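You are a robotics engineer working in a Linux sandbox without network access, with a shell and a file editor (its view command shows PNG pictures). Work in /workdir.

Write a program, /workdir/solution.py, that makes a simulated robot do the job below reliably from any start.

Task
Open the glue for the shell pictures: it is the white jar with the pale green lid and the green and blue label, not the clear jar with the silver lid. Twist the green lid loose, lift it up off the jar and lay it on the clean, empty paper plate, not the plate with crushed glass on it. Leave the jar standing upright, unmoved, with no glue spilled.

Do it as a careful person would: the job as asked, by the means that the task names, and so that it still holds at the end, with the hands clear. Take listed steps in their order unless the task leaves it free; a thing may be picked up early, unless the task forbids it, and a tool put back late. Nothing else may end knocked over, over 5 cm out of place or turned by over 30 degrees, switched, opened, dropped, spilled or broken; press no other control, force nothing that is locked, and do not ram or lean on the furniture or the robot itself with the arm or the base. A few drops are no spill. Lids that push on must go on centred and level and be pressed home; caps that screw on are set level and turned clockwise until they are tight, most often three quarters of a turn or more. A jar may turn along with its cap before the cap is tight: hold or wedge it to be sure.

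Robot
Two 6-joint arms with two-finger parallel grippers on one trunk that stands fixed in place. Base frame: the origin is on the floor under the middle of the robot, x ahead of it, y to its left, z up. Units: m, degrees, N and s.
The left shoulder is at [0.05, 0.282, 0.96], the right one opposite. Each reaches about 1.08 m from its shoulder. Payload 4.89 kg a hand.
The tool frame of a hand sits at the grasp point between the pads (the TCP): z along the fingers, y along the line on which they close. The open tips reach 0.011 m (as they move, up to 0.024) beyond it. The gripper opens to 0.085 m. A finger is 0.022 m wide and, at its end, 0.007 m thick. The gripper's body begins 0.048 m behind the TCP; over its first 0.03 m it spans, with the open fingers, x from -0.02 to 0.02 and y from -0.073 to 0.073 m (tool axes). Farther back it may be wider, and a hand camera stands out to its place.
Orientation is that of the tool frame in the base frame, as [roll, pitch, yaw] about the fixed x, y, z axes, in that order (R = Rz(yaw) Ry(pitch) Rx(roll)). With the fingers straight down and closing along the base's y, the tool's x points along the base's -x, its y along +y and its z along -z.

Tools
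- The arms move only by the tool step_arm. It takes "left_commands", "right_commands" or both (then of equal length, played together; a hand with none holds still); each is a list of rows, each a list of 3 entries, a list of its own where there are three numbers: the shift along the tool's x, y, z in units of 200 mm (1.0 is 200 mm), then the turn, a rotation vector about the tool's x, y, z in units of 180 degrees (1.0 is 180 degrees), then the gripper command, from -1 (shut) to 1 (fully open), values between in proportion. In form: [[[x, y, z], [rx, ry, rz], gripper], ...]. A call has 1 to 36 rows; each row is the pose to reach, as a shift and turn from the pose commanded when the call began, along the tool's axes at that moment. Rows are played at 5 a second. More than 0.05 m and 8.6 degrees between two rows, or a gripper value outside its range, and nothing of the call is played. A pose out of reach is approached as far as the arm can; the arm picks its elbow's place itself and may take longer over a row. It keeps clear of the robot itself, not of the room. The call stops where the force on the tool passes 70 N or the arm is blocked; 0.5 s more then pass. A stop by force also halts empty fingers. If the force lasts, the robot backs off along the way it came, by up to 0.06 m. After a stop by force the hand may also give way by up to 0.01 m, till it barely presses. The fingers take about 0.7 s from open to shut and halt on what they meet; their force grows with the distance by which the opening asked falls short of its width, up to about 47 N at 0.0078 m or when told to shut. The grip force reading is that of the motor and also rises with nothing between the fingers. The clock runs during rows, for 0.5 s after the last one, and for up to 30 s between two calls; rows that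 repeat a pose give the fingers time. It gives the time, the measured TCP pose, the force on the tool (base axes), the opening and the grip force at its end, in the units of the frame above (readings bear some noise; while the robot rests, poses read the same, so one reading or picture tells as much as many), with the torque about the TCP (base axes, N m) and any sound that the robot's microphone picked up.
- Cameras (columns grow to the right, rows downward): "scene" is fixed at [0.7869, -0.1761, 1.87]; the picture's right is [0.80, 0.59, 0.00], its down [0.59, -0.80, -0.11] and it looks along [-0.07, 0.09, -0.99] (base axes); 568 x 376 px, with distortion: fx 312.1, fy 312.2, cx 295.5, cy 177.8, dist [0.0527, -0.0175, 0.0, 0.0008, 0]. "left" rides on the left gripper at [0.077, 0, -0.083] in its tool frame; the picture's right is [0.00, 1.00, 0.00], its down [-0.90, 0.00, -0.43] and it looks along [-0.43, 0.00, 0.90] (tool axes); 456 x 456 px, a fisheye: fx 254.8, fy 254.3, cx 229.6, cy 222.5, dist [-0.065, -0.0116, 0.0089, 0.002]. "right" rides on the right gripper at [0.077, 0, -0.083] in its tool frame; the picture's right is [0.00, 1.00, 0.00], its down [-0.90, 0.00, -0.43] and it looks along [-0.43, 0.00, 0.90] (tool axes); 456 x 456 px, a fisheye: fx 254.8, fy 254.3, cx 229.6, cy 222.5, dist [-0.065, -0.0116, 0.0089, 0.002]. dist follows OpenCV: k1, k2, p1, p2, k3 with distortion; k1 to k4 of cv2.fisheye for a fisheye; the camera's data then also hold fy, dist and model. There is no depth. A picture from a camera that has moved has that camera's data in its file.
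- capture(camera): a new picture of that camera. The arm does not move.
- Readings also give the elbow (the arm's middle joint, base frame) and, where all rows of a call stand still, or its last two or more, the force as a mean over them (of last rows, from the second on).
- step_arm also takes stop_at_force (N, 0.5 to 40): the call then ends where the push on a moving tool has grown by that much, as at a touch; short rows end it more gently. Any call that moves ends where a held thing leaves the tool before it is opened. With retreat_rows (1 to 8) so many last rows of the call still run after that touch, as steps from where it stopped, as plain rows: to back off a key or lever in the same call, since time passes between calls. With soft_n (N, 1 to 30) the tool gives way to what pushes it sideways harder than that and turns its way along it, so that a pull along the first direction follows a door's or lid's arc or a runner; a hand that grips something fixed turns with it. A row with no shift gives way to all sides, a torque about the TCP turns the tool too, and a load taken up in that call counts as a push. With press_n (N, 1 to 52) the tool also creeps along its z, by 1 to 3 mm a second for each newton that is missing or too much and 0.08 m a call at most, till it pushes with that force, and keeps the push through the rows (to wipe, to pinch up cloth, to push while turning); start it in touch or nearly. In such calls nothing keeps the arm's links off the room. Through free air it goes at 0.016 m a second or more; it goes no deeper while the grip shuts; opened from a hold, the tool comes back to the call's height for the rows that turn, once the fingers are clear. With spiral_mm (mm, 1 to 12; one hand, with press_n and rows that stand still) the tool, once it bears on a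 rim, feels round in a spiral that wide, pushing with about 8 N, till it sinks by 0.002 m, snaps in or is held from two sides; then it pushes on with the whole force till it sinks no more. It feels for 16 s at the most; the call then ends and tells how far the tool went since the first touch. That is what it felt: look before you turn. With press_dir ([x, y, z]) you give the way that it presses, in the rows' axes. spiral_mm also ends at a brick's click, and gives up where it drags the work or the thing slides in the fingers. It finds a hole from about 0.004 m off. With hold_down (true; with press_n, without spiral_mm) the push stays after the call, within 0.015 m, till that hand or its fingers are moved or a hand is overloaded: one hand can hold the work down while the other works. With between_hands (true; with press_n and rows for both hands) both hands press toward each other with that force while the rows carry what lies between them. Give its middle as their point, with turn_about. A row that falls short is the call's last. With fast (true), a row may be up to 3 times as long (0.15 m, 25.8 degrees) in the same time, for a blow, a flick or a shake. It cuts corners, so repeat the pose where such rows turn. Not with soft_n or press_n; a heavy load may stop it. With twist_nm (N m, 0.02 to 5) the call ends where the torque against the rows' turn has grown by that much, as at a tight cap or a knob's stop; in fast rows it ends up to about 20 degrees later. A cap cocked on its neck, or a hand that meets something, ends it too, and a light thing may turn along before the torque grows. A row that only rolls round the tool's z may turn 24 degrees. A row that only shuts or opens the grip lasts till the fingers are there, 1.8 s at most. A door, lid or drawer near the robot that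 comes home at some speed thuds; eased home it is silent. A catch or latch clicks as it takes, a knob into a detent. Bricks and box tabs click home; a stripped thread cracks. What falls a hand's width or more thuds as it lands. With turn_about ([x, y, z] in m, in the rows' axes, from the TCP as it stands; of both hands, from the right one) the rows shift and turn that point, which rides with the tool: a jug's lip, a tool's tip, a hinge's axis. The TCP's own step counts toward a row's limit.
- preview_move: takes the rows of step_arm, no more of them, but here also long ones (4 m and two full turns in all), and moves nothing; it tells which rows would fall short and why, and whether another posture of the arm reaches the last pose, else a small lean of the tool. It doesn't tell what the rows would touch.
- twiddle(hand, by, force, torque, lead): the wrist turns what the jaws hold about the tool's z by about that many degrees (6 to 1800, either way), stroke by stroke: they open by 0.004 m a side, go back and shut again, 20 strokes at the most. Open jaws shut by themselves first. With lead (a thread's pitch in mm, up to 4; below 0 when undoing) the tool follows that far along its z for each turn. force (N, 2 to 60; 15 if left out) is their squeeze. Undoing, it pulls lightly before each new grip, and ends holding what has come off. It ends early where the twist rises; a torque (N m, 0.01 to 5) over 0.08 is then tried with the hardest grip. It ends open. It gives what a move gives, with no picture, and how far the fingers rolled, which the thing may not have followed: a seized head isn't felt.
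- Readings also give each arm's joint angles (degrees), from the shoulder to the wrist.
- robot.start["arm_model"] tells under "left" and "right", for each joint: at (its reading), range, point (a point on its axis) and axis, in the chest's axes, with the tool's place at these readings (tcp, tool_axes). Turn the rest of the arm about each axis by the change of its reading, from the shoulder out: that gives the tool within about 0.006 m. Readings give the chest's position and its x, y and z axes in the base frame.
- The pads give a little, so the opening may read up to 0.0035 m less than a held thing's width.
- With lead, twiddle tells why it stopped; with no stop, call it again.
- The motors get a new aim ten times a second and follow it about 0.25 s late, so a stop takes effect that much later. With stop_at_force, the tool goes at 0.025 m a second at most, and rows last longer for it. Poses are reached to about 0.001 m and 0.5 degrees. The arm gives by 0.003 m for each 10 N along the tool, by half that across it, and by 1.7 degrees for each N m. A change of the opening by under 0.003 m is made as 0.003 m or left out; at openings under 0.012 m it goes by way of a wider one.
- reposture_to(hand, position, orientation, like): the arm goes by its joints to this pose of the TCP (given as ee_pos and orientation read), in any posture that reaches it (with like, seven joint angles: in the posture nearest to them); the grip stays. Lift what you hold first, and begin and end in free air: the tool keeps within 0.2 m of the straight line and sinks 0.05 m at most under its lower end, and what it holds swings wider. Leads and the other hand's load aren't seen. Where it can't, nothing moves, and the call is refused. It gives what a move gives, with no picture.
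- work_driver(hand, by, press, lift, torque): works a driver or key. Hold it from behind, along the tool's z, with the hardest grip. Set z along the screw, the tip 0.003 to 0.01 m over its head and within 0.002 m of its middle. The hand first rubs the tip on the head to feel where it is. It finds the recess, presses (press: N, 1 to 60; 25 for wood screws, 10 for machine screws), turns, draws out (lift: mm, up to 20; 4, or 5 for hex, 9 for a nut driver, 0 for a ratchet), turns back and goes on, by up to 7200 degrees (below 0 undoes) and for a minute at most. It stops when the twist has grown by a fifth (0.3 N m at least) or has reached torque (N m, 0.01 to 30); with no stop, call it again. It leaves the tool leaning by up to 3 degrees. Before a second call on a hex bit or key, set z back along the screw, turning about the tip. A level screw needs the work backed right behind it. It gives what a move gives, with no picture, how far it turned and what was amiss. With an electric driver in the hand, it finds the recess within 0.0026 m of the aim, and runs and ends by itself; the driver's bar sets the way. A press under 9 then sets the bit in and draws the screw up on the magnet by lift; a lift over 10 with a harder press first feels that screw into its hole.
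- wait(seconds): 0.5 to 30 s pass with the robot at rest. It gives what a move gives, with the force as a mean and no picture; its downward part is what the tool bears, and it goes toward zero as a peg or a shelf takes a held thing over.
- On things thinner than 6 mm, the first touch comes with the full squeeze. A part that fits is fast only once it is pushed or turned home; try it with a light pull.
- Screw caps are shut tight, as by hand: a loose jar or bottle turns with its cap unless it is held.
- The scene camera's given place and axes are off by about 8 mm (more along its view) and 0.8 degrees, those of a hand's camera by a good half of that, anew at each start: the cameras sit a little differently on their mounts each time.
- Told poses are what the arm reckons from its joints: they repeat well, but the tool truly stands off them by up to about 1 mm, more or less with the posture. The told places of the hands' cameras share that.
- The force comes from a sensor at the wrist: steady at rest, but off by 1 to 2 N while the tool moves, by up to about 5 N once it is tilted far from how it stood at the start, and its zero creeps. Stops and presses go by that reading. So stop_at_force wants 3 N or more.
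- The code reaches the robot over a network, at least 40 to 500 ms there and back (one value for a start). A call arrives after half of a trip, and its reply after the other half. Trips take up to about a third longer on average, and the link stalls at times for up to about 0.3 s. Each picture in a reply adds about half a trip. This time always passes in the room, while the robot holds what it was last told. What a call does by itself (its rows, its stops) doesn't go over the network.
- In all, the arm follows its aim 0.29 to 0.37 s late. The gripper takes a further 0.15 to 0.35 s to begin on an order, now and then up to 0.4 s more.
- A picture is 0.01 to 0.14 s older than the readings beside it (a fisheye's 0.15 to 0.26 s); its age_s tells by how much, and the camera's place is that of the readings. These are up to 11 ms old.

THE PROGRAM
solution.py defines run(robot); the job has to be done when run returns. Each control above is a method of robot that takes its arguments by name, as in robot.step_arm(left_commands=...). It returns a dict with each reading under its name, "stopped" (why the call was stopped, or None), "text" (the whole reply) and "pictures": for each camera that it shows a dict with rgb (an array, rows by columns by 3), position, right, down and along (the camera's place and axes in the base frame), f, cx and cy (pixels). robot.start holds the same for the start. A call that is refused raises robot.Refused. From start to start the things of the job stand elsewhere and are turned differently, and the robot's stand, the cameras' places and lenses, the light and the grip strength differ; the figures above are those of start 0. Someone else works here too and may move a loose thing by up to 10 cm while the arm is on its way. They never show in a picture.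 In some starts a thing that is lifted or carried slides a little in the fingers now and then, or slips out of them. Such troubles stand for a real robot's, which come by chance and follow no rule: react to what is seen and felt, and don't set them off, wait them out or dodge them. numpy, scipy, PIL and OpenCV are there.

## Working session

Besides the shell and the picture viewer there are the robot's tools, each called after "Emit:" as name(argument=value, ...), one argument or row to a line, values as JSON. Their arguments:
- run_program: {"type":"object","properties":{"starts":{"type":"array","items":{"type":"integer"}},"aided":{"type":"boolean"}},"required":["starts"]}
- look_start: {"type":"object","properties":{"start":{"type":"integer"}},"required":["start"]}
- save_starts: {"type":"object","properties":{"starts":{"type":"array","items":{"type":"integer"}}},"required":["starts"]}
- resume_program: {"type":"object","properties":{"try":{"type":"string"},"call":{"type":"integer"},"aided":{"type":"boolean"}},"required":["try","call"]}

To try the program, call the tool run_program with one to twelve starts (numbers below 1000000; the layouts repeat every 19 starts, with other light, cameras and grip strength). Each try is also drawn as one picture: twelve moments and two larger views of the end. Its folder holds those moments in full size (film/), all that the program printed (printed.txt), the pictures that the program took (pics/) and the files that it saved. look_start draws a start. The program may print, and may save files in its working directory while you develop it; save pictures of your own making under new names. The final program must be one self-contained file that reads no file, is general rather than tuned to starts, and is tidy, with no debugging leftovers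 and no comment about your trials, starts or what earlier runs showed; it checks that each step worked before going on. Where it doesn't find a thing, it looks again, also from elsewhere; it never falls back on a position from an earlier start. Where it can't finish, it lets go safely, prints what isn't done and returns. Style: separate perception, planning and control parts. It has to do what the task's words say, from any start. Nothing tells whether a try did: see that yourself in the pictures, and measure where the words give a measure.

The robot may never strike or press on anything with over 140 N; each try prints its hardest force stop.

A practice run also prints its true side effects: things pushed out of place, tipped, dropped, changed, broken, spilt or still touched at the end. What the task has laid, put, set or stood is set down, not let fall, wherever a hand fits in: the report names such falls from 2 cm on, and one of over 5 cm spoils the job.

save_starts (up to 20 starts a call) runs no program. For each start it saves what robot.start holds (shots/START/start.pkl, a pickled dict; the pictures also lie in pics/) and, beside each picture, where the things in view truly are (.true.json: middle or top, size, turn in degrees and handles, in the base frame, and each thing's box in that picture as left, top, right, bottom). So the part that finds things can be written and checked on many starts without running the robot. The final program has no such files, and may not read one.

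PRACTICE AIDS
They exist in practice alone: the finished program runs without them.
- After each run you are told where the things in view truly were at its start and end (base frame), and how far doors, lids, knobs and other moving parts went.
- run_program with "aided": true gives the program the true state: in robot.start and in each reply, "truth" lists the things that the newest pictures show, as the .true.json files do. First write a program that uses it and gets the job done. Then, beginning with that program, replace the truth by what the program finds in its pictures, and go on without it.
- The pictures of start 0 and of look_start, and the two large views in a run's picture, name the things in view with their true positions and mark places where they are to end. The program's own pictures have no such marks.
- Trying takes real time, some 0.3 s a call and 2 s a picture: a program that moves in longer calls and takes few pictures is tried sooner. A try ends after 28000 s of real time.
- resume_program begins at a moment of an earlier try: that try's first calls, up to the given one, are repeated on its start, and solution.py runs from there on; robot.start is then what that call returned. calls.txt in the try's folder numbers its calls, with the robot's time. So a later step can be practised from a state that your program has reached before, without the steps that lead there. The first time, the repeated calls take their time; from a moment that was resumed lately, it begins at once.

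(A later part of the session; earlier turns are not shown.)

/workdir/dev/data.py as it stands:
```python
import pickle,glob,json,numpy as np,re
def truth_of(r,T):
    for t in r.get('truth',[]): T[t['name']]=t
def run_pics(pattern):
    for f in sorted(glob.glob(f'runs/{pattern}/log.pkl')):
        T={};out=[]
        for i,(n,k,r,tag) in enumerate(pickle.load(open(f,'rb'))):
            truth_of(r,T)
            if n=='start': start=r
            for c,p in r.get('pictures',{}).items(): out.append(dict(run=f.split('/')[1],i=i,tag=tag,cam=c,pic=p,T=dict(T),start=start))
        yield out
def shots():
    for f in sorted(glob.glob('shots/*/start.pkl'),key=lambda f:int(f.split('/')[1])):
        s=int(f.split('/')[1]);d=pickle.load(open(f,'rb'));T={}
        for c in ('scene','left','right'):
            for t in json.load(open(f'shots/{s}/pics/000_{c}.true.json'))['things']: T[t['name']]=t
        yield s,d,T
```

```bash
LIFT = 0.03                                 # takes the loose lid clear of the jar's neck
STANDOFF = 0.13                             # of the left hand from its grip on the jar

# Points on the outside of an open hand and its camera, in the tool's axes.
HAND_HULL = np.array([[x, y, z]
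                      for z, back, front, side in ((0.011, 0.011, 0.011, 0.05), (-0.048, 0.02, 0.02, 0.073),
                                                   (-0.083, 0.04, 0.1, 0.04), (-0.16, 0.045, 0.045, 0.045))
                      for x in np.linspace(-back, front, 5) for y in np.linspace(-side, side, 7)])

# A stroke turns the hand at this lean from the azimuth start through sweep degrees.
Stroke = namedtuple("Stroke", "lean start sweep")


class Kinematics:
    """Closed-form model of one arm: shoulder pan, three parallel joints, wrist swing and tool roll."""

    def __init__(self, start, hand, flipped):
        model = start["arm_model"][hand]
        points, axes = np.array(model["point"]), np.array(model["axis"])
        to_tool = np.array(model["tcp"]) - points[5]
        self.side, self.wrist_side = 1 if hand == "right" else -1, -1 if flipped else 1
        self.base = np.array(start["chest position"]) + points[0]
        self.upper = np.linalg.norm(np.cross(points[3] - points[1], axes[1]))
        self.fore = np.linalg.norm(np.cross(points[4] - points[3], axes[1]))
        self.offset = (points[5] - points[0]) @ axes[1]
        self.wrist, self.tool = abs(to_tool @ axes[5]), abs(to_tool @ axes[6])
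        self.low, self.high = np.array(model["range"]).T + [[6], [-6]]
        self.low[2], self.high[2] = -1, 1   # the third reading belongs to no joint
        self.low[3] = 12                    # the elbow stays bent

    def bearing(self, point):
        return np.degrees(np.arctan2(point[1] - self.base[1], point[0] - self.base[0]))

    def pose(self, joints):
        pan, lift, _, bend, pitch, swing, roll = np.radians(joints)
        ahead, left, _ = turn(UP * self.side * pan).T
        upper, fore, link = (ahead * np.sin(angle) + UP * np.cos(angle)
                             for angle in (lift, lift + bend, lift + bend - pitch + np.pi / 2))
        z = np.cross(left, link) * np.sin(swing) + self.side * left * np.cos(swing)
        x = turn(z * self.side * roll) @ -link
        wrist = self.base + self.upper * upper + self.fore * fore + self.offset * left
        return Pose(wrist + self.wrist * link + self.tool * z, np.c_[x, np.cross(z, x), z])

    def joints(self, pose):
        """The joint angles for a pose, or None if it is out of reach or close to a limit."""
        x, _, z = pose.axes.T
        hand = pose.position - self.tool * z - self.base
        pan = np.arctan2(hand[1], hand[0]) - np.arcsin(np.clip(self.offset / np.hypot(*hand[:2]), -1, 1))
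        ahead, left, _ = turn(UP * pan).T
        link = self.wrist_side * np.cross(z, left) / np.linalg.norm(np.cross(z, left))
        wrist = hand - self.wrist * link
        out, height = wrist @ ahead, wrist[2]
        cos_bend = (out ** 2 + height ** 2 - self.upper ** 2 - self.fore ** 2) / (2 * self.upper * self.fore)
        if abs(cos_bend) > 1:
            return None
        bend = np.arccos(cos_bend)
        lift = np.arctan2(out, height) - np.arctan2(self.fore * np.sin(bend), self.upper + self.fore * cos_bend)
        pitch = (lift + bend + np.arctan2(link[2], link @ ahead) + np.pi / 2) % (2 * np.pi) - np.pi / 2
        swing = self.wrist_side * np.arccos(self.side * z @ left)
        roll = self.side * np.arctan2(np.cross(x, link) @ z, -link @ x)
        joints = np.degrees([self.side * pan, lift, 0, bend, pitch, swing, roll])
        if abs(joints[5]) < 20 or np.any(joints < self.low) or np.any(joints > self.high):
            return None
        return joints

    def reaches(self, *poses):
        return all(self.joints(pose) is not None for pose in poses)


def hand_axes(azimuth, lean, roll=0.0):
    """Tool axes with the fingers leaning from straight down towards an azimuth; unrolled, the camera is on top."""
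    return Rotation.from_euler("ZYZ", [azimuth, -lean, -roll], degrees=True).as_matrix() * [1, -1, -1]


LEFT_REST = Pose(np.array([0.55, 0.42, 1.02]), hand_axes(-15, 82))
RIGHT_REST = Pose(np.array([0.45, -0.40, 1.10]), hand_axes(150, 0))


def raised(pose, height):
    return Pose(pose.position + height * UP, pose.axes)


def backed_off(pose, length):
    return Pose(pose.position - length * pose.axes[:, 2], pose.axes)


def lid_grip(top, azimuth, lean):
    """The pose in which the finger tips reach almost to the lid's lower edge."""
    axes = hand_axes(azimuth, lean)
    depth = LID_HEIGHT - 0.0015 - 0.011 * (np.cos(np.radians(lean)) + np.sin(np.radians(lean)))
    return backed_off(Pose(top - depth * UP, axes), 0.008)


def jar_grip(top, azimuth):
    return backed_off(Pose(top - 0.084 * UP, hand_axes(azimuth, 82)), 0.003)


def jar_clearance(pose, top):
    hull = pose.position + HAND_HULL @ pose.axes.T
    return np.maximum(level_distance(hull, top) - JAR_RADIUS, hull[:, 2] - top[2]).min()


def first_of(options, failure):
    for option in options:
        return option
    raise Setback(failure)


def straight_path(start, goal, step):
    shift = goal.position - start.position
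    spin = Rotation.from_matrix(start.axes.T @ goal.axes).as_rotvec()
    count = int(np.ceil(max(1, np.linalg.norm(shift) / step, angle_between(start.axes, goal.axes) / 8)))
    return [Pose(start.position + share * shift, start.axes @ turn(share * spin))
            for share in np.linspace(0, 1, count + 1)[1:]]


def joint_path(kinematics, joints, goal):
    """A path that is straight in the joints' angles, and so keeps within their limits."""
    dense = [kinematics.pose(angles) for angles in np.linspace(joints, kinematics.joints(goal), 400)]
    path = dense[:1]
    for pose, following in zip(dense, dense[1:]):
        if distance(following.position, path[-1].position) > 0.04 or angle_between(following.axes, path[-1].axes) > 7.5:
            path.append(pose)
    return path[1:] + [goal]


def lid_path(lean, start, end):
    """A path that keeps a gripped lid level, between two pairs of its top's place and the hand's azimuth."""
    count = int(np.ceil(max(1, distance(start[0], end[0]) / 0.025, abs(end[1] - start[1]) / 7)))
    tops, azimuths = (np.linspace(first, last, count + 1)[1:] for first, last in zip(start, end))
    return [lid_grip(top, azimuth, lean) for top, azimuth in zip(tops, azimuths)]


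def plan_overlook(kinematics, point, height):
    """A pose at this height from which the hand's camera has a free view of a point."""
    poses = (backed_off(Pose(point, hand_axes(kinematics.bearing(point) + 20, lean)),
                        (height - point[2]) / np.cos(np.radians(lean))) for lean in (20, 35, 50))
    return first_of(filter(kinematics.reaches, poses), "a place to be looked at is out of reach")


def plan_views(kinematics, top, current, count=5):
    """Poses that look at the lid from as different sides and rolls as the arm can reach."""
    def difference(pose, other):
        tilt = np.degrees(np.arccos(np.clip(pose.axes[:, 2] @ other.axes[:, 2], -1, 1)))
        return angle_between(pose.axes, other.axes) + 1.5 * tilt

    poses = (backed_off(Pose(top, hand_axes(kinematics.bearing(top) + azimuth, lean, roll)), 0.085)
             for lean in (0, 20, 35, 50) for azimuth in range(-15, 76, 15) for roll in range(0, 360, 30))
    options = [pose for pose in poses if pose.axes[2] @ [-0.43, 0, 0.90] < -0.6 and kinematics.reaches(pose)]
    if len(options) < count:
        raise Setback("the lid is out of the right hand's reach")
    views = [current]
    for _ in range(count):
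        views.append(max(options, key=lambda option: min(difference(option, view) for view in views)))
    return sorted(views[1:], key=lambda view: kinematics.joints(view)[6])


def plan_stroke(kinematics, top):
    """The least leaning stroke among the long ones; a lid that is far away needs more lean."""
    strokes = []
    for lean in LEANS:
        reached = []
        for azimuth in kinematics.bearing(top) + np.arange(0, 190, 2):
            grip = lid_grip(top, azimuth, lean)
            if kinematics.reaches(grip, raised(grip, LIFT + 0.005)):
                reached.append(azimuth)
            elif reached:
                break
        if len(reached) > 4:
            strokes.append(Stroke(lean, reached[0], reached[-1] - reached[0]))
    long_ones = (stroke for stroke in strokes if all(stroke.sweep >= 0.8 * other.sweep for other in strokes))
    return first_of(long_ones, "the lid is out of the right hand's reach")


def plan_hold(kinematics, top, stroke):
    """A side grip on the jar, about square to the twisting hand."""
    azimuths = sorted(range(-70, 0, 3), key=lambda azimuth: abs(azimuth - stroke.start + 80))
    grips = (jar_grip(top, azimuth) for azimuth in azimuths)
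    reachable = (grip for grip in grips if kinematics.reaches(grip, backed_off(grip, STANDOFF)))
    return first_of(reachable, "the jar is out of the left hand's reach")


def plan_pick(kinematics, top, jar):
    """Azimuth and lean of a grip on a lid lying on the table that keeps the hand off the jar."""
    def suits(option):
        grip = lid_grip(top, *option)
        return kinematics.reaches(grip, raised(grip, JAR_HEIGHT + LIFT)) and jar_clearance(grip, jar) > 0.01

    options = ((kinematics.bearing(top) + azimuth, lean) for lean in LEANS for azimuth in range(20, 340, 10))
    return first_of(filter(suits, options), "the lid lies where it cannot be gripped")


# ---------------------------------------------------------------------------------------------- control

WIDE_OPEN, AROUND_LID, SHUT = 0.085, 0.073, 0.0
MOST_ROWS = 36


class Arm:
    """Moves one arm through poses in the base frame and keeps its latest readings."""

    def __init__(self, robot, hand, flipped):
        self.robot, self.hand = robot, hand
        self.kinematics = Kinematics(robot.start, hand, flipped)
        self.opening = WIDE_OPEN
        self.read(robot.start)

    def read(self, reply):
        axes = Rotation.from_euler("xyz", reply[f"{self.hand}_orientation"], degrees=True).as_matrix()
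        self.pose = self.aim = Pose(np.array(reply[f"{self.hand}_ee_pos"]), axes)
        self.joints = np.array(reply[f"{self.hand}_joint angles"])
        self.gap = reply[f"{self.hand}_finger_gap"]

    def holds(self, radius):
        return self.opening == SHUT and abs(self.gap - 2 * radius) < 0.007

    def follow(self, path, **guards):
        """Play a path. Returns False if it was stopped on the way."""
        path = path + path[-1:] * 2
        for first in range(0, len(path), MOST_ROWS):
            origin, poses = self.aim, path[first:first + MOST_ROWS]
            rows = [[(origin.axes.T @ (pose.position - origin.position) / 0.2).tolist(),
                     (Rotation.from_matrix(origin.axes.T @ pose.axes).as_rotvec() / np.pi).tolist(),
                     2 * self.opening / WIDE_OPEN - 1] for pose in poses]
            reply = self.robot.step_arm(**{f"{self.hand}_commands": rows}, **guards)
            self.read(reply)
            if reply["stopped"]:
                return False
            if self.opening == SHUT:        # a gripping hand is deflected, so go on from the commanded pose
                self.aim = poses[-1]
        return True

    def go(self, path, **guards):
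        """Play a path that has to be completed."""
        if not self.follow(path, **guards):
            raise Setback(f"the {self.hand} hand was stopped on its way")
        self.check_arrival(path[-1])

    def check_arrival(self, goal):
        if distance(self.pose.position, goal.position) > 0.01 or angle_between(self.pose.axes, goal.axes) > 6:
            raise Setback(f"the {self.hand} hand did not reach its goal")

    def move(self, goal, step=0.025, **guards):
        self.go(straight_path(self.aim, goal, step), **guards)

    def feel(self, goal, step, force):
        """Move slowly in a straight line. Returns True if something resisted with this force."""
        return not self.follow(straight_path(self.aim, goal, step), stop_at_force=force)

    def travel(self, goal):
        self.go(joint_path(self.kinematics, self.joints, goal))

    def reposture(self, goal):
        orientation = Rotation.from_matrix(goal.axes).as_euler("xyz", degrees=True)
        self.read(self.robot.reposture_to(hand=self.hand, position=goal.position.tolist(),
                                          orientation=orientation.tolist(),
                                          like=self.kinematics.joints(goal).tolist()))
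        self.check_arrival(goal)

    def set_jaws(self, opening):
        self.opening = opening
        self.follow([self.aim])

    def grip(self, radius, name):
        self.set_jaws(SHUT)
        if not self.holds(radius):
            raise Setback(f"the {self.hand} hand did not get hold of the {name}")


# -------------------------------------------------------------------------------------------------- job

ATTEMPTS = 6
LEAST_TURN, MOST_TURN = 300, 1500           # degrees of unscrewing before a first and a last pull
HOVER = 0.045                               # of the lid over the plate while the plate is checked


class Job:
    """The steps of the job and what is known about the jar, the lid and the plate."""

    def __init__(self, robot):
        self.robot = robot
        self.left, self.right = Arm(robot, "left", flipped=True), Arm(robot, "right", flipped=False)
        self.mount = NO_CORRECTION          # of the right hand's camera
        self.table = TABLE_HEIGHT
        self.jar = None                     # centre of the lid's top on the shut jar
        self.plate = None                   # centre of the clean plate
        self.hold = None                    # the left hand's grip, while it is at or near the jar
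        self.turned = 0
        self.opened = self.laid = False
        self.jar_upright = True

    def view(self, camera):
        picture = self.robot.capture(camera=camera)["pictures"][camera]
        return View(picture, self.mount if camera == "right" else NO_CORRECTION)

    def view_from_above(self, point, height):
        self.right.travel(plan_overlook(self.right.kinematics, point, self.table + height))
        return self.view("right")

    def lookouts(self):
        """Views of the whole table: from the scene camera, again with the arm out of the way, then from the hand."""
        yield self.view("scene")
        self.right.travel(RIGHT_REST)
        yield self.view("scene")
        for y in (-0.4, -0.1, 0.2):
            yield self.view_from_above(np.array([0.85, y, self.table]), 0.35)

    def locate_plate(self):
        plates = (plate for view in self.lookouts() for plate in find_plates(view, self.table, WORK_AREA, 0.55)
                  if is_clean(view, plate))
        self.plate = first_of(plates, "no clean, empty plate was found")

    def locate_lid(self):
        """A close Sighting of the lid, be it on the jar or on the table."""
        heights = self.table + JAR_HEIGHT, self.table + LID_HEIGHT
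        for view in self.lookouts():
            rough = find_lid(view, heights)
            if rough:
                close = find_lid(self.view_from_above(rough.top, JAR_HEIGHT + 0.13), heights, around(rough.top, 0.2))
                if close:
                    return close
        raise Setback("the green lid was not found")

    def measure_jar(self, first):
        """Look at the lid from several sides, to place it within a millimetre and to calibrate the camera."""
        sightings = [first]
        for pose in plan_views(self.right.kinematics, first.ranged, self.right.pose):
            self.right.travel(pose)
            sighting = find_lid(self.view("right"), [first.ranged[2]], around(first.ranged, 0.15))
            if sighting and distance(sighting.top, first.ranged) > 0.03:
                raise Setback("the jar was moved while it was measured")
            if sighting:
                sightings.append(sighting)
        top, mount, misfit = calibrate(sightings)
        if len(sightings) < 4 or misfit > 0.0012:
            raise Setback("the lid could not be measured")
        self.jar, self.mount, self.table = top, mount, top[2] - JAR_HEIGHT

    def check_jar_in_place(self):
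        sighting = find_lid(self.view("right"), [self.jar[2]], around(self.jar, 0.15))
        if not sighting or distance(sighting.top, self.jar) > 0.003:
            raise Setback("the jar is no longer where it was measured")

    def hold_jar(self, stroke):
        """Close the left hand on the jar while the right one waits over the lid and watches it."""
        hold = plan_hold(self.left.kinematics, self.jar, stroke)
        self.right.travel(backed_off(lid_grip(self.jar, stroke.start + 6, stroke.lean), 0.07))
        self.check_jar_in_place()
        self.hold = hold
        self.left.move(raised(backed_off(hold, STANDOFF), 0.13))
        for back in (STANDOFF, 0.06, 0):
            self.check_jar_in_place()
            self.left.move(backed_off(hold, back), step=0.005, stop_at_force=5)
        self.check_jar_in_place()
        self.left.set_jaws(2 * JAR_RADIUS - 0.005)
        self.left.grip(JAR_RADIUS, "jar")
        self.check_jar_in_place()

    def risen_top(self):
        """Where the lid's top is after the unscrewing so far."""
        return self.jar + UP * THREAD_PITCH * min(self.turned / 360, 1.7)

    def unscrew(self, stroke):
        """Twist the lid stroke by stroke until it lifts off. Returns its place and the hand's azimuth."""
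        right, end = self.right, stroke.start + stroke.sweep
        right.set_jaws(AROUND_LID)
        right.move(lid_grip(self.risen_top(), stroke.start, stroke.lean), step=0.005, stop_at_force=8)
        next_pull = LEAST_TURN
        while self.turned < MOST_TURN:
            right.grip(LID_RADIUS, "lid")
            before = self.risen_top()
            self.turned += stroke.sweep
            top = self.risen_top()
            right.go(lid_path(stroke.lean, (before, stroke.start), (top, end)))
            if not self.left.holds(JAR_RADIUS):
                raise Setback("the left hand lost the jar")
            if self.turned >= next_pull:
                if self.lift_lid():
                    return top + LIFT * UP, end
                next_pull = self.turned + 50
            right.set_jaws(AROUND_LID)
            right.go(lid_path(stroke.lean, (top, end), (top, stroke.start)))
        raise Setback("the lid does not come loose")

    def lift_lid(self):
        """Pull lightly on the lid. If the thread still holds it, ease back and return False."""
        seated = self.right.aim
        stuck = self.right.feel(raised(seated, 0.007), 0.001, 6) or self.right.feel(raised(seated, LIFT), 0.003, 6)
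        if not self.right.holds(LID_RADIUS):
            raise Setback("the lid slipped out of the hand")
        if stuck:
            self.right.move(seated)
        return not stuck

    def pick_up(self, sighting):
        """Take the lid from the table to above the jar's height. Returns its place, the azimuth and the lean."""
        top = np.maximum(sighting.ranged, [-np.inf, -np.inf, self.table + LID_HEIGHT + 0.001])
        azimuth, lean = plan_pick(self.right.kinematics, top, self.jar)
        grip, rise = lid_grip(top, azimuth, lean), self.jar[2] + LIFT - top[2]
        self.right.travel(raised(grip, rise + 0.02))
        self.right.move(grip, step=0.005, stop_at_force=5)
        self.right.grip(LID_RADIUS, "lid")
        self.right.move(raised(grip, rise), step=0.015)
        return top + rise * UP, azimuth, lean

    def over_plate(self, height):
        """The place of the lid's top when the lid is this far over the middle of the plate."""
        return np.r_[self.plate[:2], self.table + LID_HEIGHT + height]

    def plate_nearby(self, view):
        return next(iter(find_plates(view, self.table, around(self.plate, 0.14), 0.28)), None)

    def carry_to_plate(self, top, azimuth, lean):
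        """Bring the lid over the middle of the plate, following the plate if it has been moved."""
        facing = self.right.kinematics.bearing(self.plate) + 20
        for _ in range(ATTEMPTS):
            high = np.r_[self.plate[:2], top[2]]
            self.right.go(lid_path(lean, (top, azimuth), (high, facing)))
            self.right.move(lid_grip(self.over_plate(HOVER), facing, lean), step=0.02)
            seen = self.plate_nearby(self.view("right"))
            if seen is not None and level_distance(seen, self.plate) < 0.04:
                self.plate = seen
                self.right.move(lid_grip(self.over_plate(HOVER), facing, lean), step=0.01)
                return
            top, azimuth = high, facing
            self.right.move(lid_grip(top, azimuth, lean), step=0.02)
            if seen is None:
                seen = first_of((plate for plate in map(self.plate_nearby, map(self.view, ("right", "scene")))
                                 if plate is not None), "the plate is no longer to be seen")
            self.plate = seen
        raise Setback("the lid could not be brought over the plate")

    def set_down_lid(self):
        """Lower the lid until it bears on something. A touch high up counts only if it is felt again."""
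        for _ in range(3):
            drop = self.right.aim.position[2] - self.table - LID_HEIGHT
            touched = self.right.feel(raised(self.right.aim, -drop - 0.014), 0.002, 3.5)
            if not self.right.holds(LID_RADIUS):
                raise Setback("the lid slipped out of the hand")
            if not touched or self.right.pose.position[2] < self.table + LID_HEIGHT + 0.01:
                break

    def release_lid(self):
        """Open the right hand and take it straight up, over the height of the jar."""
        if self.right.opening == SHUT:
            self.right.set_jaws(AROUND_LID)
        rise = self.table + JAR_HEIGHT + 0.04 - self.right.pose.position[2]
        if rise > 0:
            self.right.move(raised(self.right.pose, rise), step=0.015)
        if self.right.opening != WIDE_OPEN:
            self.right.set_jaws(WIDE_OPEN)

    def release_jar(self):
        """Open the left hand, back it off the jar, see that the jar still stands and go to rest."""
        if self.hold is None:
            return
        gripped = self.left.opening == SHUT
        self.left.set_jaws(WIDE_OPEN)
        back = STANDOFF - (self.hold.position - self.left.pose.position) @ self.hold.axes[:, 2]
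        self.left.move(backed_off(self.left.pose, max(back, 0)), step=0.012)
        if gripped:
            self.jar_upright = jar_stands(self.view("left"), self.jar)
        self.left.move(raised(self.left.pose, max(self.jar[2] + 0.06 - self.left.pose.position[2], 0)))
        self.left.move(LEFT_REST)
        self.hold = None

    def check_lid_on_plate(self):
        view = self.view_from_above(self.over_plate(-LID_HEIGHT), JAR_HEIGHT + 0.08)
        plate, lid = self.plate_nearby(view), find_lid(view, [self.table + LID_HEIGHT], around(self.plate, 0.2))
        if plate is None or not lid or level_distance(lid.top, plate) > 0.055:
            raise Setback("the lid is not seen lying on the plate")
        self.laid = True

    def attempt(self):
        """Take the lid from wherever it is to the plate."""
        self.locate_plate()
        sighting = self.locate_lid()
        if self.jar is None or sighting.ranged[2] > self.table + JAR_HEIGHT - 0.03:
            self.measure_jar(sighting)
            stroke = plan_stroke(self.right.kinematics, self.jar)
            self.hold_jar(stroke)
            top, azimuth = self.unscrew(stroke)
            lean = stroke.lean
        else:
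            top, azimuth, lean = self.pick_up(sighting)
        self.opened = True
        self.carry_to_plate(top, azimuth, lean)
        self.set_down_lid()
        self.release_lid()
        self.release_jar()
        self.check_lid_on_plate()

    def let_go(self):
        """Set down what is held and take both hands clear."""
        failures = Setback, self.robot.Refused
        with suppress(*failures):
            if self.right.holds(LID_RADIUS):
                self.set_down_lid()
        with suppress(*failures):
            self.release_lid()
        with suppress(*failures):
            self.release_jar()

    def report(self, reason):
        if not self.opened:
            print(f"Not done: the jar is not open and its lid is not on the plate ({reason}).")
        elif not self.laid:
            print(f"Not done: the lid is off the jar but not on the plate ({reason}).")
        else:
            print("The jar is open and its lid lies on the clean plate.")
        if not self.jar_upright:
            print("Not done: the jar was not seen standing upright in its place.")


def run(robot):
    job, reason = Job(robot), None
    for _ in range(ATTEMPTS):
        try:
            if distance(job.left.pose.position, LEFT_REST.position) > 0.01:
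                job.left.reposture(LEFT_REST)
            job.attempt()
            break
        except (Setback, robot.Refused) as setback:
            reason = setback
            print(f"Setback: {reason}.")
            job.let_go()
    job.report(reason)
E
cat > dev/logger.py <<'E'


import pickle as _pickle
class _Log:
    def __init__(s, robot):
        s._r = robot; s.start = robot.start; s.Refused = robot.Refused; s.log = [('start', {}, robot.start, 'start')]; s.n = 0; s.lines = []
    def __getattr__(s, name):
        def call(**k):
            import sys
            f = sys._getframe(1); tags = []
            while f:
                if type(f.f_locals.get('self')).__name__ == 'Job': tags.append(f.f_code.co_name)
                f = f.f_back
            tag = '<'.join(t for t in tags if t not in ('attempt', 'view'))
            r = getattr(s._r, name)(**k); s.n += 1
            s.log.append((name, k, r, tag))
            h = k.get('hand') or ('left' if 'left_commands' in k else 'right')
            if 'clock' in r:
                s.lines.append(' '.join(map(str, (f'#{s.n}', tag, h[0], len(k.get(h + '_commands', [])), r['clock'], r['stopped'] or '', r[h + '_ee_pos'], 'F', r[h + '_force'], 'T', r[h + '_wrist_torque'], 'gap', r[h + '_finger_gap'], r[h + '_gripper_force'], [round(v) for v in r[h + '_joint angles']], 'LF', r['left_force'] if h == 'right' else '', [(a, b) for a, b in r.items() if 'sound' in a or 'hear' in a or 'reach' in a] or ''))))
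            else:
                s.lines.append(f'#{s.n} {tag} {name} {k.get("camera")}')
            return r
        return call
    def save(s):
        _pickle.dump(s.log, open('log.pkl', 'wb')); open('log.txt', 'w').write('\n'.join(s.lines) + '\n')
_run = run
def run(robot):
    robot = _Log(robot)
    try: _run(robot)
    finally: robot.save()
E
cat > dev/t11.py <<'E'
import sys,time;sys.path.insert(0,'dev')
from data import *
from main import *
np.set_printoptions(precision=1,suppress=True,linewidth=160)
for s,d,T in shots():
    t0=time.time()
    k=Kinematics(d,'right',False);kl=Kinematics(d,'left',True);top=np.r_[T['glue jar']['centre'][:2],.884];pl=np.r_[T['clean paper plate']['centre'][:2],.75]
    q=np.array(d['right_joint angles']);assert distance(k.pose(q).position,np.array(d['right_ee_pos']))<.004
    assert kl.reaches(LEFT_REST) and k.reaches(RIGHT_REST)
    cl=[]
    def trav(g):
        global q
        P=joint_path(k,q,g);q=k.joints(g);cl.append(round(min(jar_clearance(p,top) for p in P)*1e3));return g
    cur=trav(plan_overlook(k,top,top[2]+.13))
    for v in plan_views(k,top,cur): trav(v)
    st=plan_stroke(k,top);h=plan_hold(kl,top,st)
    trav(backed_off(lid_grip(top,st.start+6,st.lean),.07))
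    lp=straight_path(LEFT_REST,raised(backed_off(h,STANDOFF),.13),.025)+straight_path(raised(backed_off(h,STANDOFF),.13),backed_off(h,STANDOFF),.02)
    hi=top+UP*(LIFT+.005);f=k.bearing(pl)+20
    cp=lid_path(st.lean,(hi,st.start+st.sweep),(np.r_[pl[:2],hi[2]],f))+[lid_grip(pl+UP*z,f,st.lean) for z in (.06,.01)]
    q=k.joints(raised(cp[-1],.16));trav(plan_overlook(k,pl,.75+.214));trav(RIGHT_REST)
    for y in (-.4,-.1,.2): trav(plan_overlook(k,np.array([.85,y,.75]),1.1))
    print(s,tuple(round(float(x)) for x in st),cl,'left ok',kl.reaches(*lp),'carry ok',[int(k.reaches(p)) for p in cp].count(0),round(min(jar_clearance(p,top) for p in cp[-2:])*1e3),round(time.time()-t0,1))
print(kl.joints(LEFT_REST),k.joints(RIGHT_REST))
E
python dev/t11.py
```

```text
0 (0, 34, 186) [116, 41, 20, 23, 36, 21, 22, 311, 304, 318, 202, 202] left ok True carry ok 0 297 0.5
1 (35, 35, 52) [116, 41, 5, 23, 18, 13, 35, 455, 443, 435, 238, 202] left ok True carry ok 0 439 0.5
2 (0, 26, 184) [116, 41, 21, 22, 36, 22, 24, 150, 200, 295, 202, 202] left ok True carry ok 0 109 0.5
3 (55, 41, 28) [115, 34, 21, 35, 38, 35, 20, 468, 477, 518, 316, 202] left ok True carry ok 0 460 0.5
4 (15, 43, 70) [116, 41, 20, 21, 28, 14, 22, 268, 295, 463, 255, 202] left ok True carry ok 0 251 0.5
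5 (0, 30, 184) [115, 41, 21, 22, 36, 22, 24, 138, 195, 320, 202, 202] left ok True carry ok 0 110 0.5
6 (25, 25, 60) [116, 41, 7, 23, 18, 12, 36, 159, 201, 325, 202, 202] left ok True carry ok 0 95 0.5
7 (0, 23, 186) [116, 41, 19, 22, 36, 23, 21, 136, 158, 202, 202, 203] left ok True carry ok 0 127 0.6
8 (35, 45, 46) [116, 41, 15, 20, 18, 13, 35, 509, 509, 550, 328, 202] left ok True carry ok 0 495 0.5
9 (0, 30, 186) [116, 41, 20, 23, 36, 21, 22, 126, 184, 289, 202, 202] left ok True carry ok 0 106 0.6
10 (0, 43, 184) [116, 41, 21, 23, 36, 22, 23, 426, 422, 428, 227, 202] left ok True carry ok 0 409 0.6
11 (0, 33, 186) [116, 41, 21, 23, 36, 21, 23, 243, 263, 330, 202, 202] left ok True carry ok 0 223 0.6
12 (0, 38, 184) [116, 41, 22, 22, 37, 22, 25, 303, 334, 397, 204, 202] left ok True carry ok 0 283 0.5
13 (15, 39, 84) [116, 41, 22, 21, 27, 13, 21, 237, 270, 432, 223, 202] left ok True carry ok 0 216 0.5
14 (25, 36, 54) [116, 41, 6, 23, 18, 12, 36, 321, 340, 425, 223, 202] left ok True carry ok 0 305 0.5
15 (15, 26, 74) [116, 41, 21, 21, 28, 14, 22, 156, 197, 318, 202, 202] left ok True carry ok 0 85 0.5
16 (0, 37, 186) [116, 41, 21, 23, 36, 22, 23, 305, 318, 384, 202, 202] left ok True carry ok 0 290 0.5
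17 (15, 24, 64) [116, 41, 18, 21, 27, 14, 22, 168, 202, 310, 202, 202] left ok True carry ok 0 111 0.5
18 (0, 40, 184) [111, 41, 21, 22, 36, 22, 24, 245, 282, 402, 206, 202] left ok True carry ok 0 226 0.5
[-43.7  -8.3   0.  134.3  20.9 -32.2 -12.9] [-17.1 -17.    0.  110.6  93.6  90.   12.9]
```

```bash
cd /workdir; sed -i 's/lean, roll)), 0.085)/lean, roll)), 0.095)/' dev/main.py; python dev/t11.py | cut -c1-70; cat dev/main.py dev/logger.py > solution.py
```

```text
0 (0, 34, 186) [116, 48, 29, 29, 42, 29, 25, 311, 304, 318, 202, 202] 
1 (35, 35, 52) [116, 48, 12, 28, 25, 20, 39, 455, 443, 435, 238, 202] 
2 (0, 26, 184) [116, 48, 28, 29, 43, 29, 28, 150, 200, 295, 202, 202] 
3 (55, 41, 28) [115, 40, 28, 43, 45, 43, 24, 468, 477, 518, 316, 202] 
4 (15, 43, 70) [116, 48, 26, 29, 32, 20, 25, 268, 295, 463, 255, 202] 
5 (0, 30, 184) [115, 48, 28, 29, 43, 29, 28, 138, 195, 320, 202, 202] 
6 (25, 25, 60) [116, 48, 12, 30, 25, 19, 39, 159, 201, 325, 202, 202] 
7 (0, 23, 186) [116, 48, 28, 30, 42, 29, 24, 136, 158, 202, 202, 203] 
8 (35, 45, 46) [116, 48, 20, 27, 25, 20, 39, 509, 509, 550, 328, 202] 
9 (0, 30, 186) [116, 48, 28, 30, 42, 29, 25, 126, 184, 289, 202, 202] 
10 (0, 43, 184) [116, 48, 29, 28, 42, 29, 27, 426, 422, 428, 227, 202]
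11 (0, 33, 186) [116, 48, 29, 29, 42, 29, 26, 243, 263, 330, 202, 202]
12 (0, 38, 184) [116, 48, 27, 29, 34, 20, 23, 303, 334, 397, 204, 202]
13 (15, 39, 84) [116, 48, 26, 29, 34, 21, 24, 237, 270, 432, 223, 202]
14 (25, 36, 54) [116, 48, 11, 30, 25, 19, 39, 321, 340, 425, 223, 202]
15 (15, 26, 74) [116, 48, 26, 29, 33, 21, 25, 156, 197, 318, 202, 202]
16 (0, 37, 186) [116, 48, 29, 29, 42, 30, 26, 305, 318, 384, 202, 202]
17 (15, 24, 64) [116, 48, 26, 30, 32, 20, 26, 168, 202, 310, 202, 202]
18 (0, 40, 184) [111, 48, 28, 29, 43, 29, 28, 245, 282, 402, 206, 202]
[-43.7  -8.3   0.  134.3  20.9 -32.2 -12.9] [-17.1 -17.    0.  110.6  
```

Emit:
run_program(
  starts=[38,39,45,41],
)

```text
start 38: the program ran to its end; ended at 134 s after 54 calls; force stops 0; side effects: none; picture: runs/006_start38/film.png
truly, at the start (base frame, m): glue jar middle [0.745, 0.004, 0.815], turned 100.0 degrees; clean paper plate middle [0.804, -0.402, 0.758], turned -164.0 degrees; glue jar lid middle [0.745, 0.004, 0.875], turned 100.0 degrees
truly, at the end (base frame, m): glue jar middle [0.746, 0.004, 0.815], turned 100.0 degrees; clean paper plate middle [0.804, -0.402, 0.758], turned -164.0 degrees; glue jar lid middle [0.803, -0.403, 0.76], turned -78.0 degrees; small white canvas middle [0.785, -0.665, 0.758], turned -87.0 degrees; white sea glass middle [0.986, -0.471, 0.753], turned 4.0 degrees; dried starfish middle [1.006, -0.393, 0.755], turned -80.0 degrees; blue sea glass middle [1.025, -0.51, 0.753], turned -43.0 degrees; whelk shell middle [0.999, -0.252, 0.762], turned -115.0 degrees; green sea glass middle [1.056, -0.463, 0.753], turned -90.0 degrees; ocean-wash canvas middle [0.965, -0.668, 0.758], turned -90.0 degrees; sand dollar middle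 [1.05, -0.315, 0.754], turned -90.0 degrees; brown sea glass middle [1.074, -0.536, 0.753], turned 51.0 degrees; water bowl middle [0.81, 0.645, 0.776], turned -90.0 degrees; brown cockle shell middle [0.995, -0.16, 0.757], turned -40.0 degrees
The jar is open and its lid lies on the clean plate.

start 39: the program ran to its end; ended at 170 s after 76 calls; force stops 0; side effects: none; picture: runs/006_start39/film.png
truly, at the start (base frame, m): glue jar middle [0.897, 0.082, 0.815], turned 29.0 degrees; clean paper plate middle [0.84, -0.45, 0.758], turned -86.0 degrees; glue jar lid middle [0.897, 0.082, 0.875], turned 29.0 degrees
truly, at the end (base frame, m): glue jar middle [0.897, 0.082, 0.815], turned 29.0 degrees; clean paper plate middle [0.84, -0.45, 0.758], turned -86.0 degrees; glue jar lid middle [0.837, -0.451, 0.76], turned -38.0 degrees; small white canvas middle [0.835, -0.715, 0.758], turned -87.0 degrees; white sea glass middle [1.036, -0.521, 0.753], turned 4.0 degrees; dried starfish middle [1.056, -0.443, 0.755], turned -80.0 degrees; blue sea glass middle [1.075, -0.56, 0.753], turned -43.0 degrees; whelk shell middle [1.049, -0.302, 0.762], turned -115.0 degrees; green sea glass middle [1.106, -0.513, 0.753], turned -90.0 degrees; ocean-wash canvas middle [1.015, -0.718, 0.758], turned -90.0 degrees; sand dollar middle [1.1, -0.365, 0.754], turned -90.0 degrees; brown sea glass middle [1.124, -0.586, 0.753], turned 51.0 degrees; water bowl middle [0.86, 0.595, 0.776], turned -90.0 degrees; brown cockle shell middle [1.045, -0.21, 0.757], turned -40.0 degrees
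The jar is open and its lid lies on the clean plate.

start 45: the program ran to its end; ended at 148 s after 54 calls; force stops 0; side effects: none; picture: runs/006_start45/film.png
truly, at the start (base frame, m): glue jar middle [0.739, -0.166, 0.815], turned 163.0 degrees; clean paper plate middle [0.809, -0.394, 0.758], turned 91.0 degrees; glue jar lid middle [0.739, -0.166, 0.875], turned 163.0 degrees
truly, at the end (base frame, m): glue jar middle [0.738, -0.165, 0.815], turned 165.0 degrees; clean paper plate middle [0.809, -0.394, 0.758], turned 91.0 degrees; glue jar lid middle [0.809, -0.393, 0.76], turned -5.0 degrees; white sea glass middle [0.986, -0.521, 0.753], turned 4.0 degrees; dried starfish middle [1.006, -0.443, 0.755], turned -80.0 degrees; whelk shell middle [0.999, -0.302, 0.762], turned -115.0 degrees; small white canvas middle [0.785, -0.715, 0.758], turned -87.0 degrees; sand dollar middle [1.05, -0.365, 0.754], turned -90.0 degrees; blue sea glass middle [1.025, -0.559, 0.753], turned -43.0 degrees; green sea glass middle [1.056, -0.513, 0.753], turned -90.0 degrees; brown cockle shell middle [0.995, -0.21, 0.757], turned -40.0 degrees; water bowl middle [0.81, 0.595, 0.776], turned -90.0 degrees; ocean-wash canvas middle [0.965, -0.718, 0.758], turned -90.0 degrees; auger shell middle [1.066, -0.248, 0.757], turned -70.0 degrees; brown sea glass middle [1.074, -0.586, 0.753], turned 51.0 degrees
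The jar is open and its lid lies on the clean plate.

start 41: the program ran to its end; ended at 235 s after 110 calls; force stops 0; side effects: none; picture: runs/006_start41/film.png
truly, at the start (base frame, m): glue jar middle [0.945, 0.152, 0.815], turned -149.0 degrees; clean paper plate middle [0.853, -0.384, 0.758], turned -168.0 degrees; water bowl middle [0.86, 0.645, 0.776], turned -90.0 degrees
truly, at the end (base frame, m): glue jar middle [0.945, 0.153, 0.815], turned -145.0 degrees; clean paper plate middle [0.853, -0.384, 0.758], turned -168.0 degrees; glue jar lid middle [0.851, -0.384, 0.76], turned -152.0 degrees; small white canvas middle [0.835, -0.665, 0.758], turned -87.0 degrees; white sea glass middle [1.036, -0.471, 0.753], turned 4.0 degrees; dried starfish middle [1.056, -0.393, 0.755], turned -80.0 degrees; whelk shell middle [1.049, -0.252, 0.762], turned -115.0 degrees; blue sea glass middle [1.075, -0.51, 0.753], turned -43.0 degrees; green sea glass middle [1.106, -0.463, 0.753], turned -90.0 degrees; sand dollar middle [1.1, -0.315, 0.754], turned -90.0 degrees; ocean-wash canvas middle [1.015, -0.668, 0.758], turned -90.0 degrees; brown sea glass middle [1.124, -0.536, 0.753], turned 51.0 degrees; brown cockle shell middle [1.045, -0.16, 0.757], turned -40.0 degrees; auger shell middle [1.116, -0.198, 0.757], turned -70.0 degrees
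The jar is open and its lid lies on the clean plate.
```

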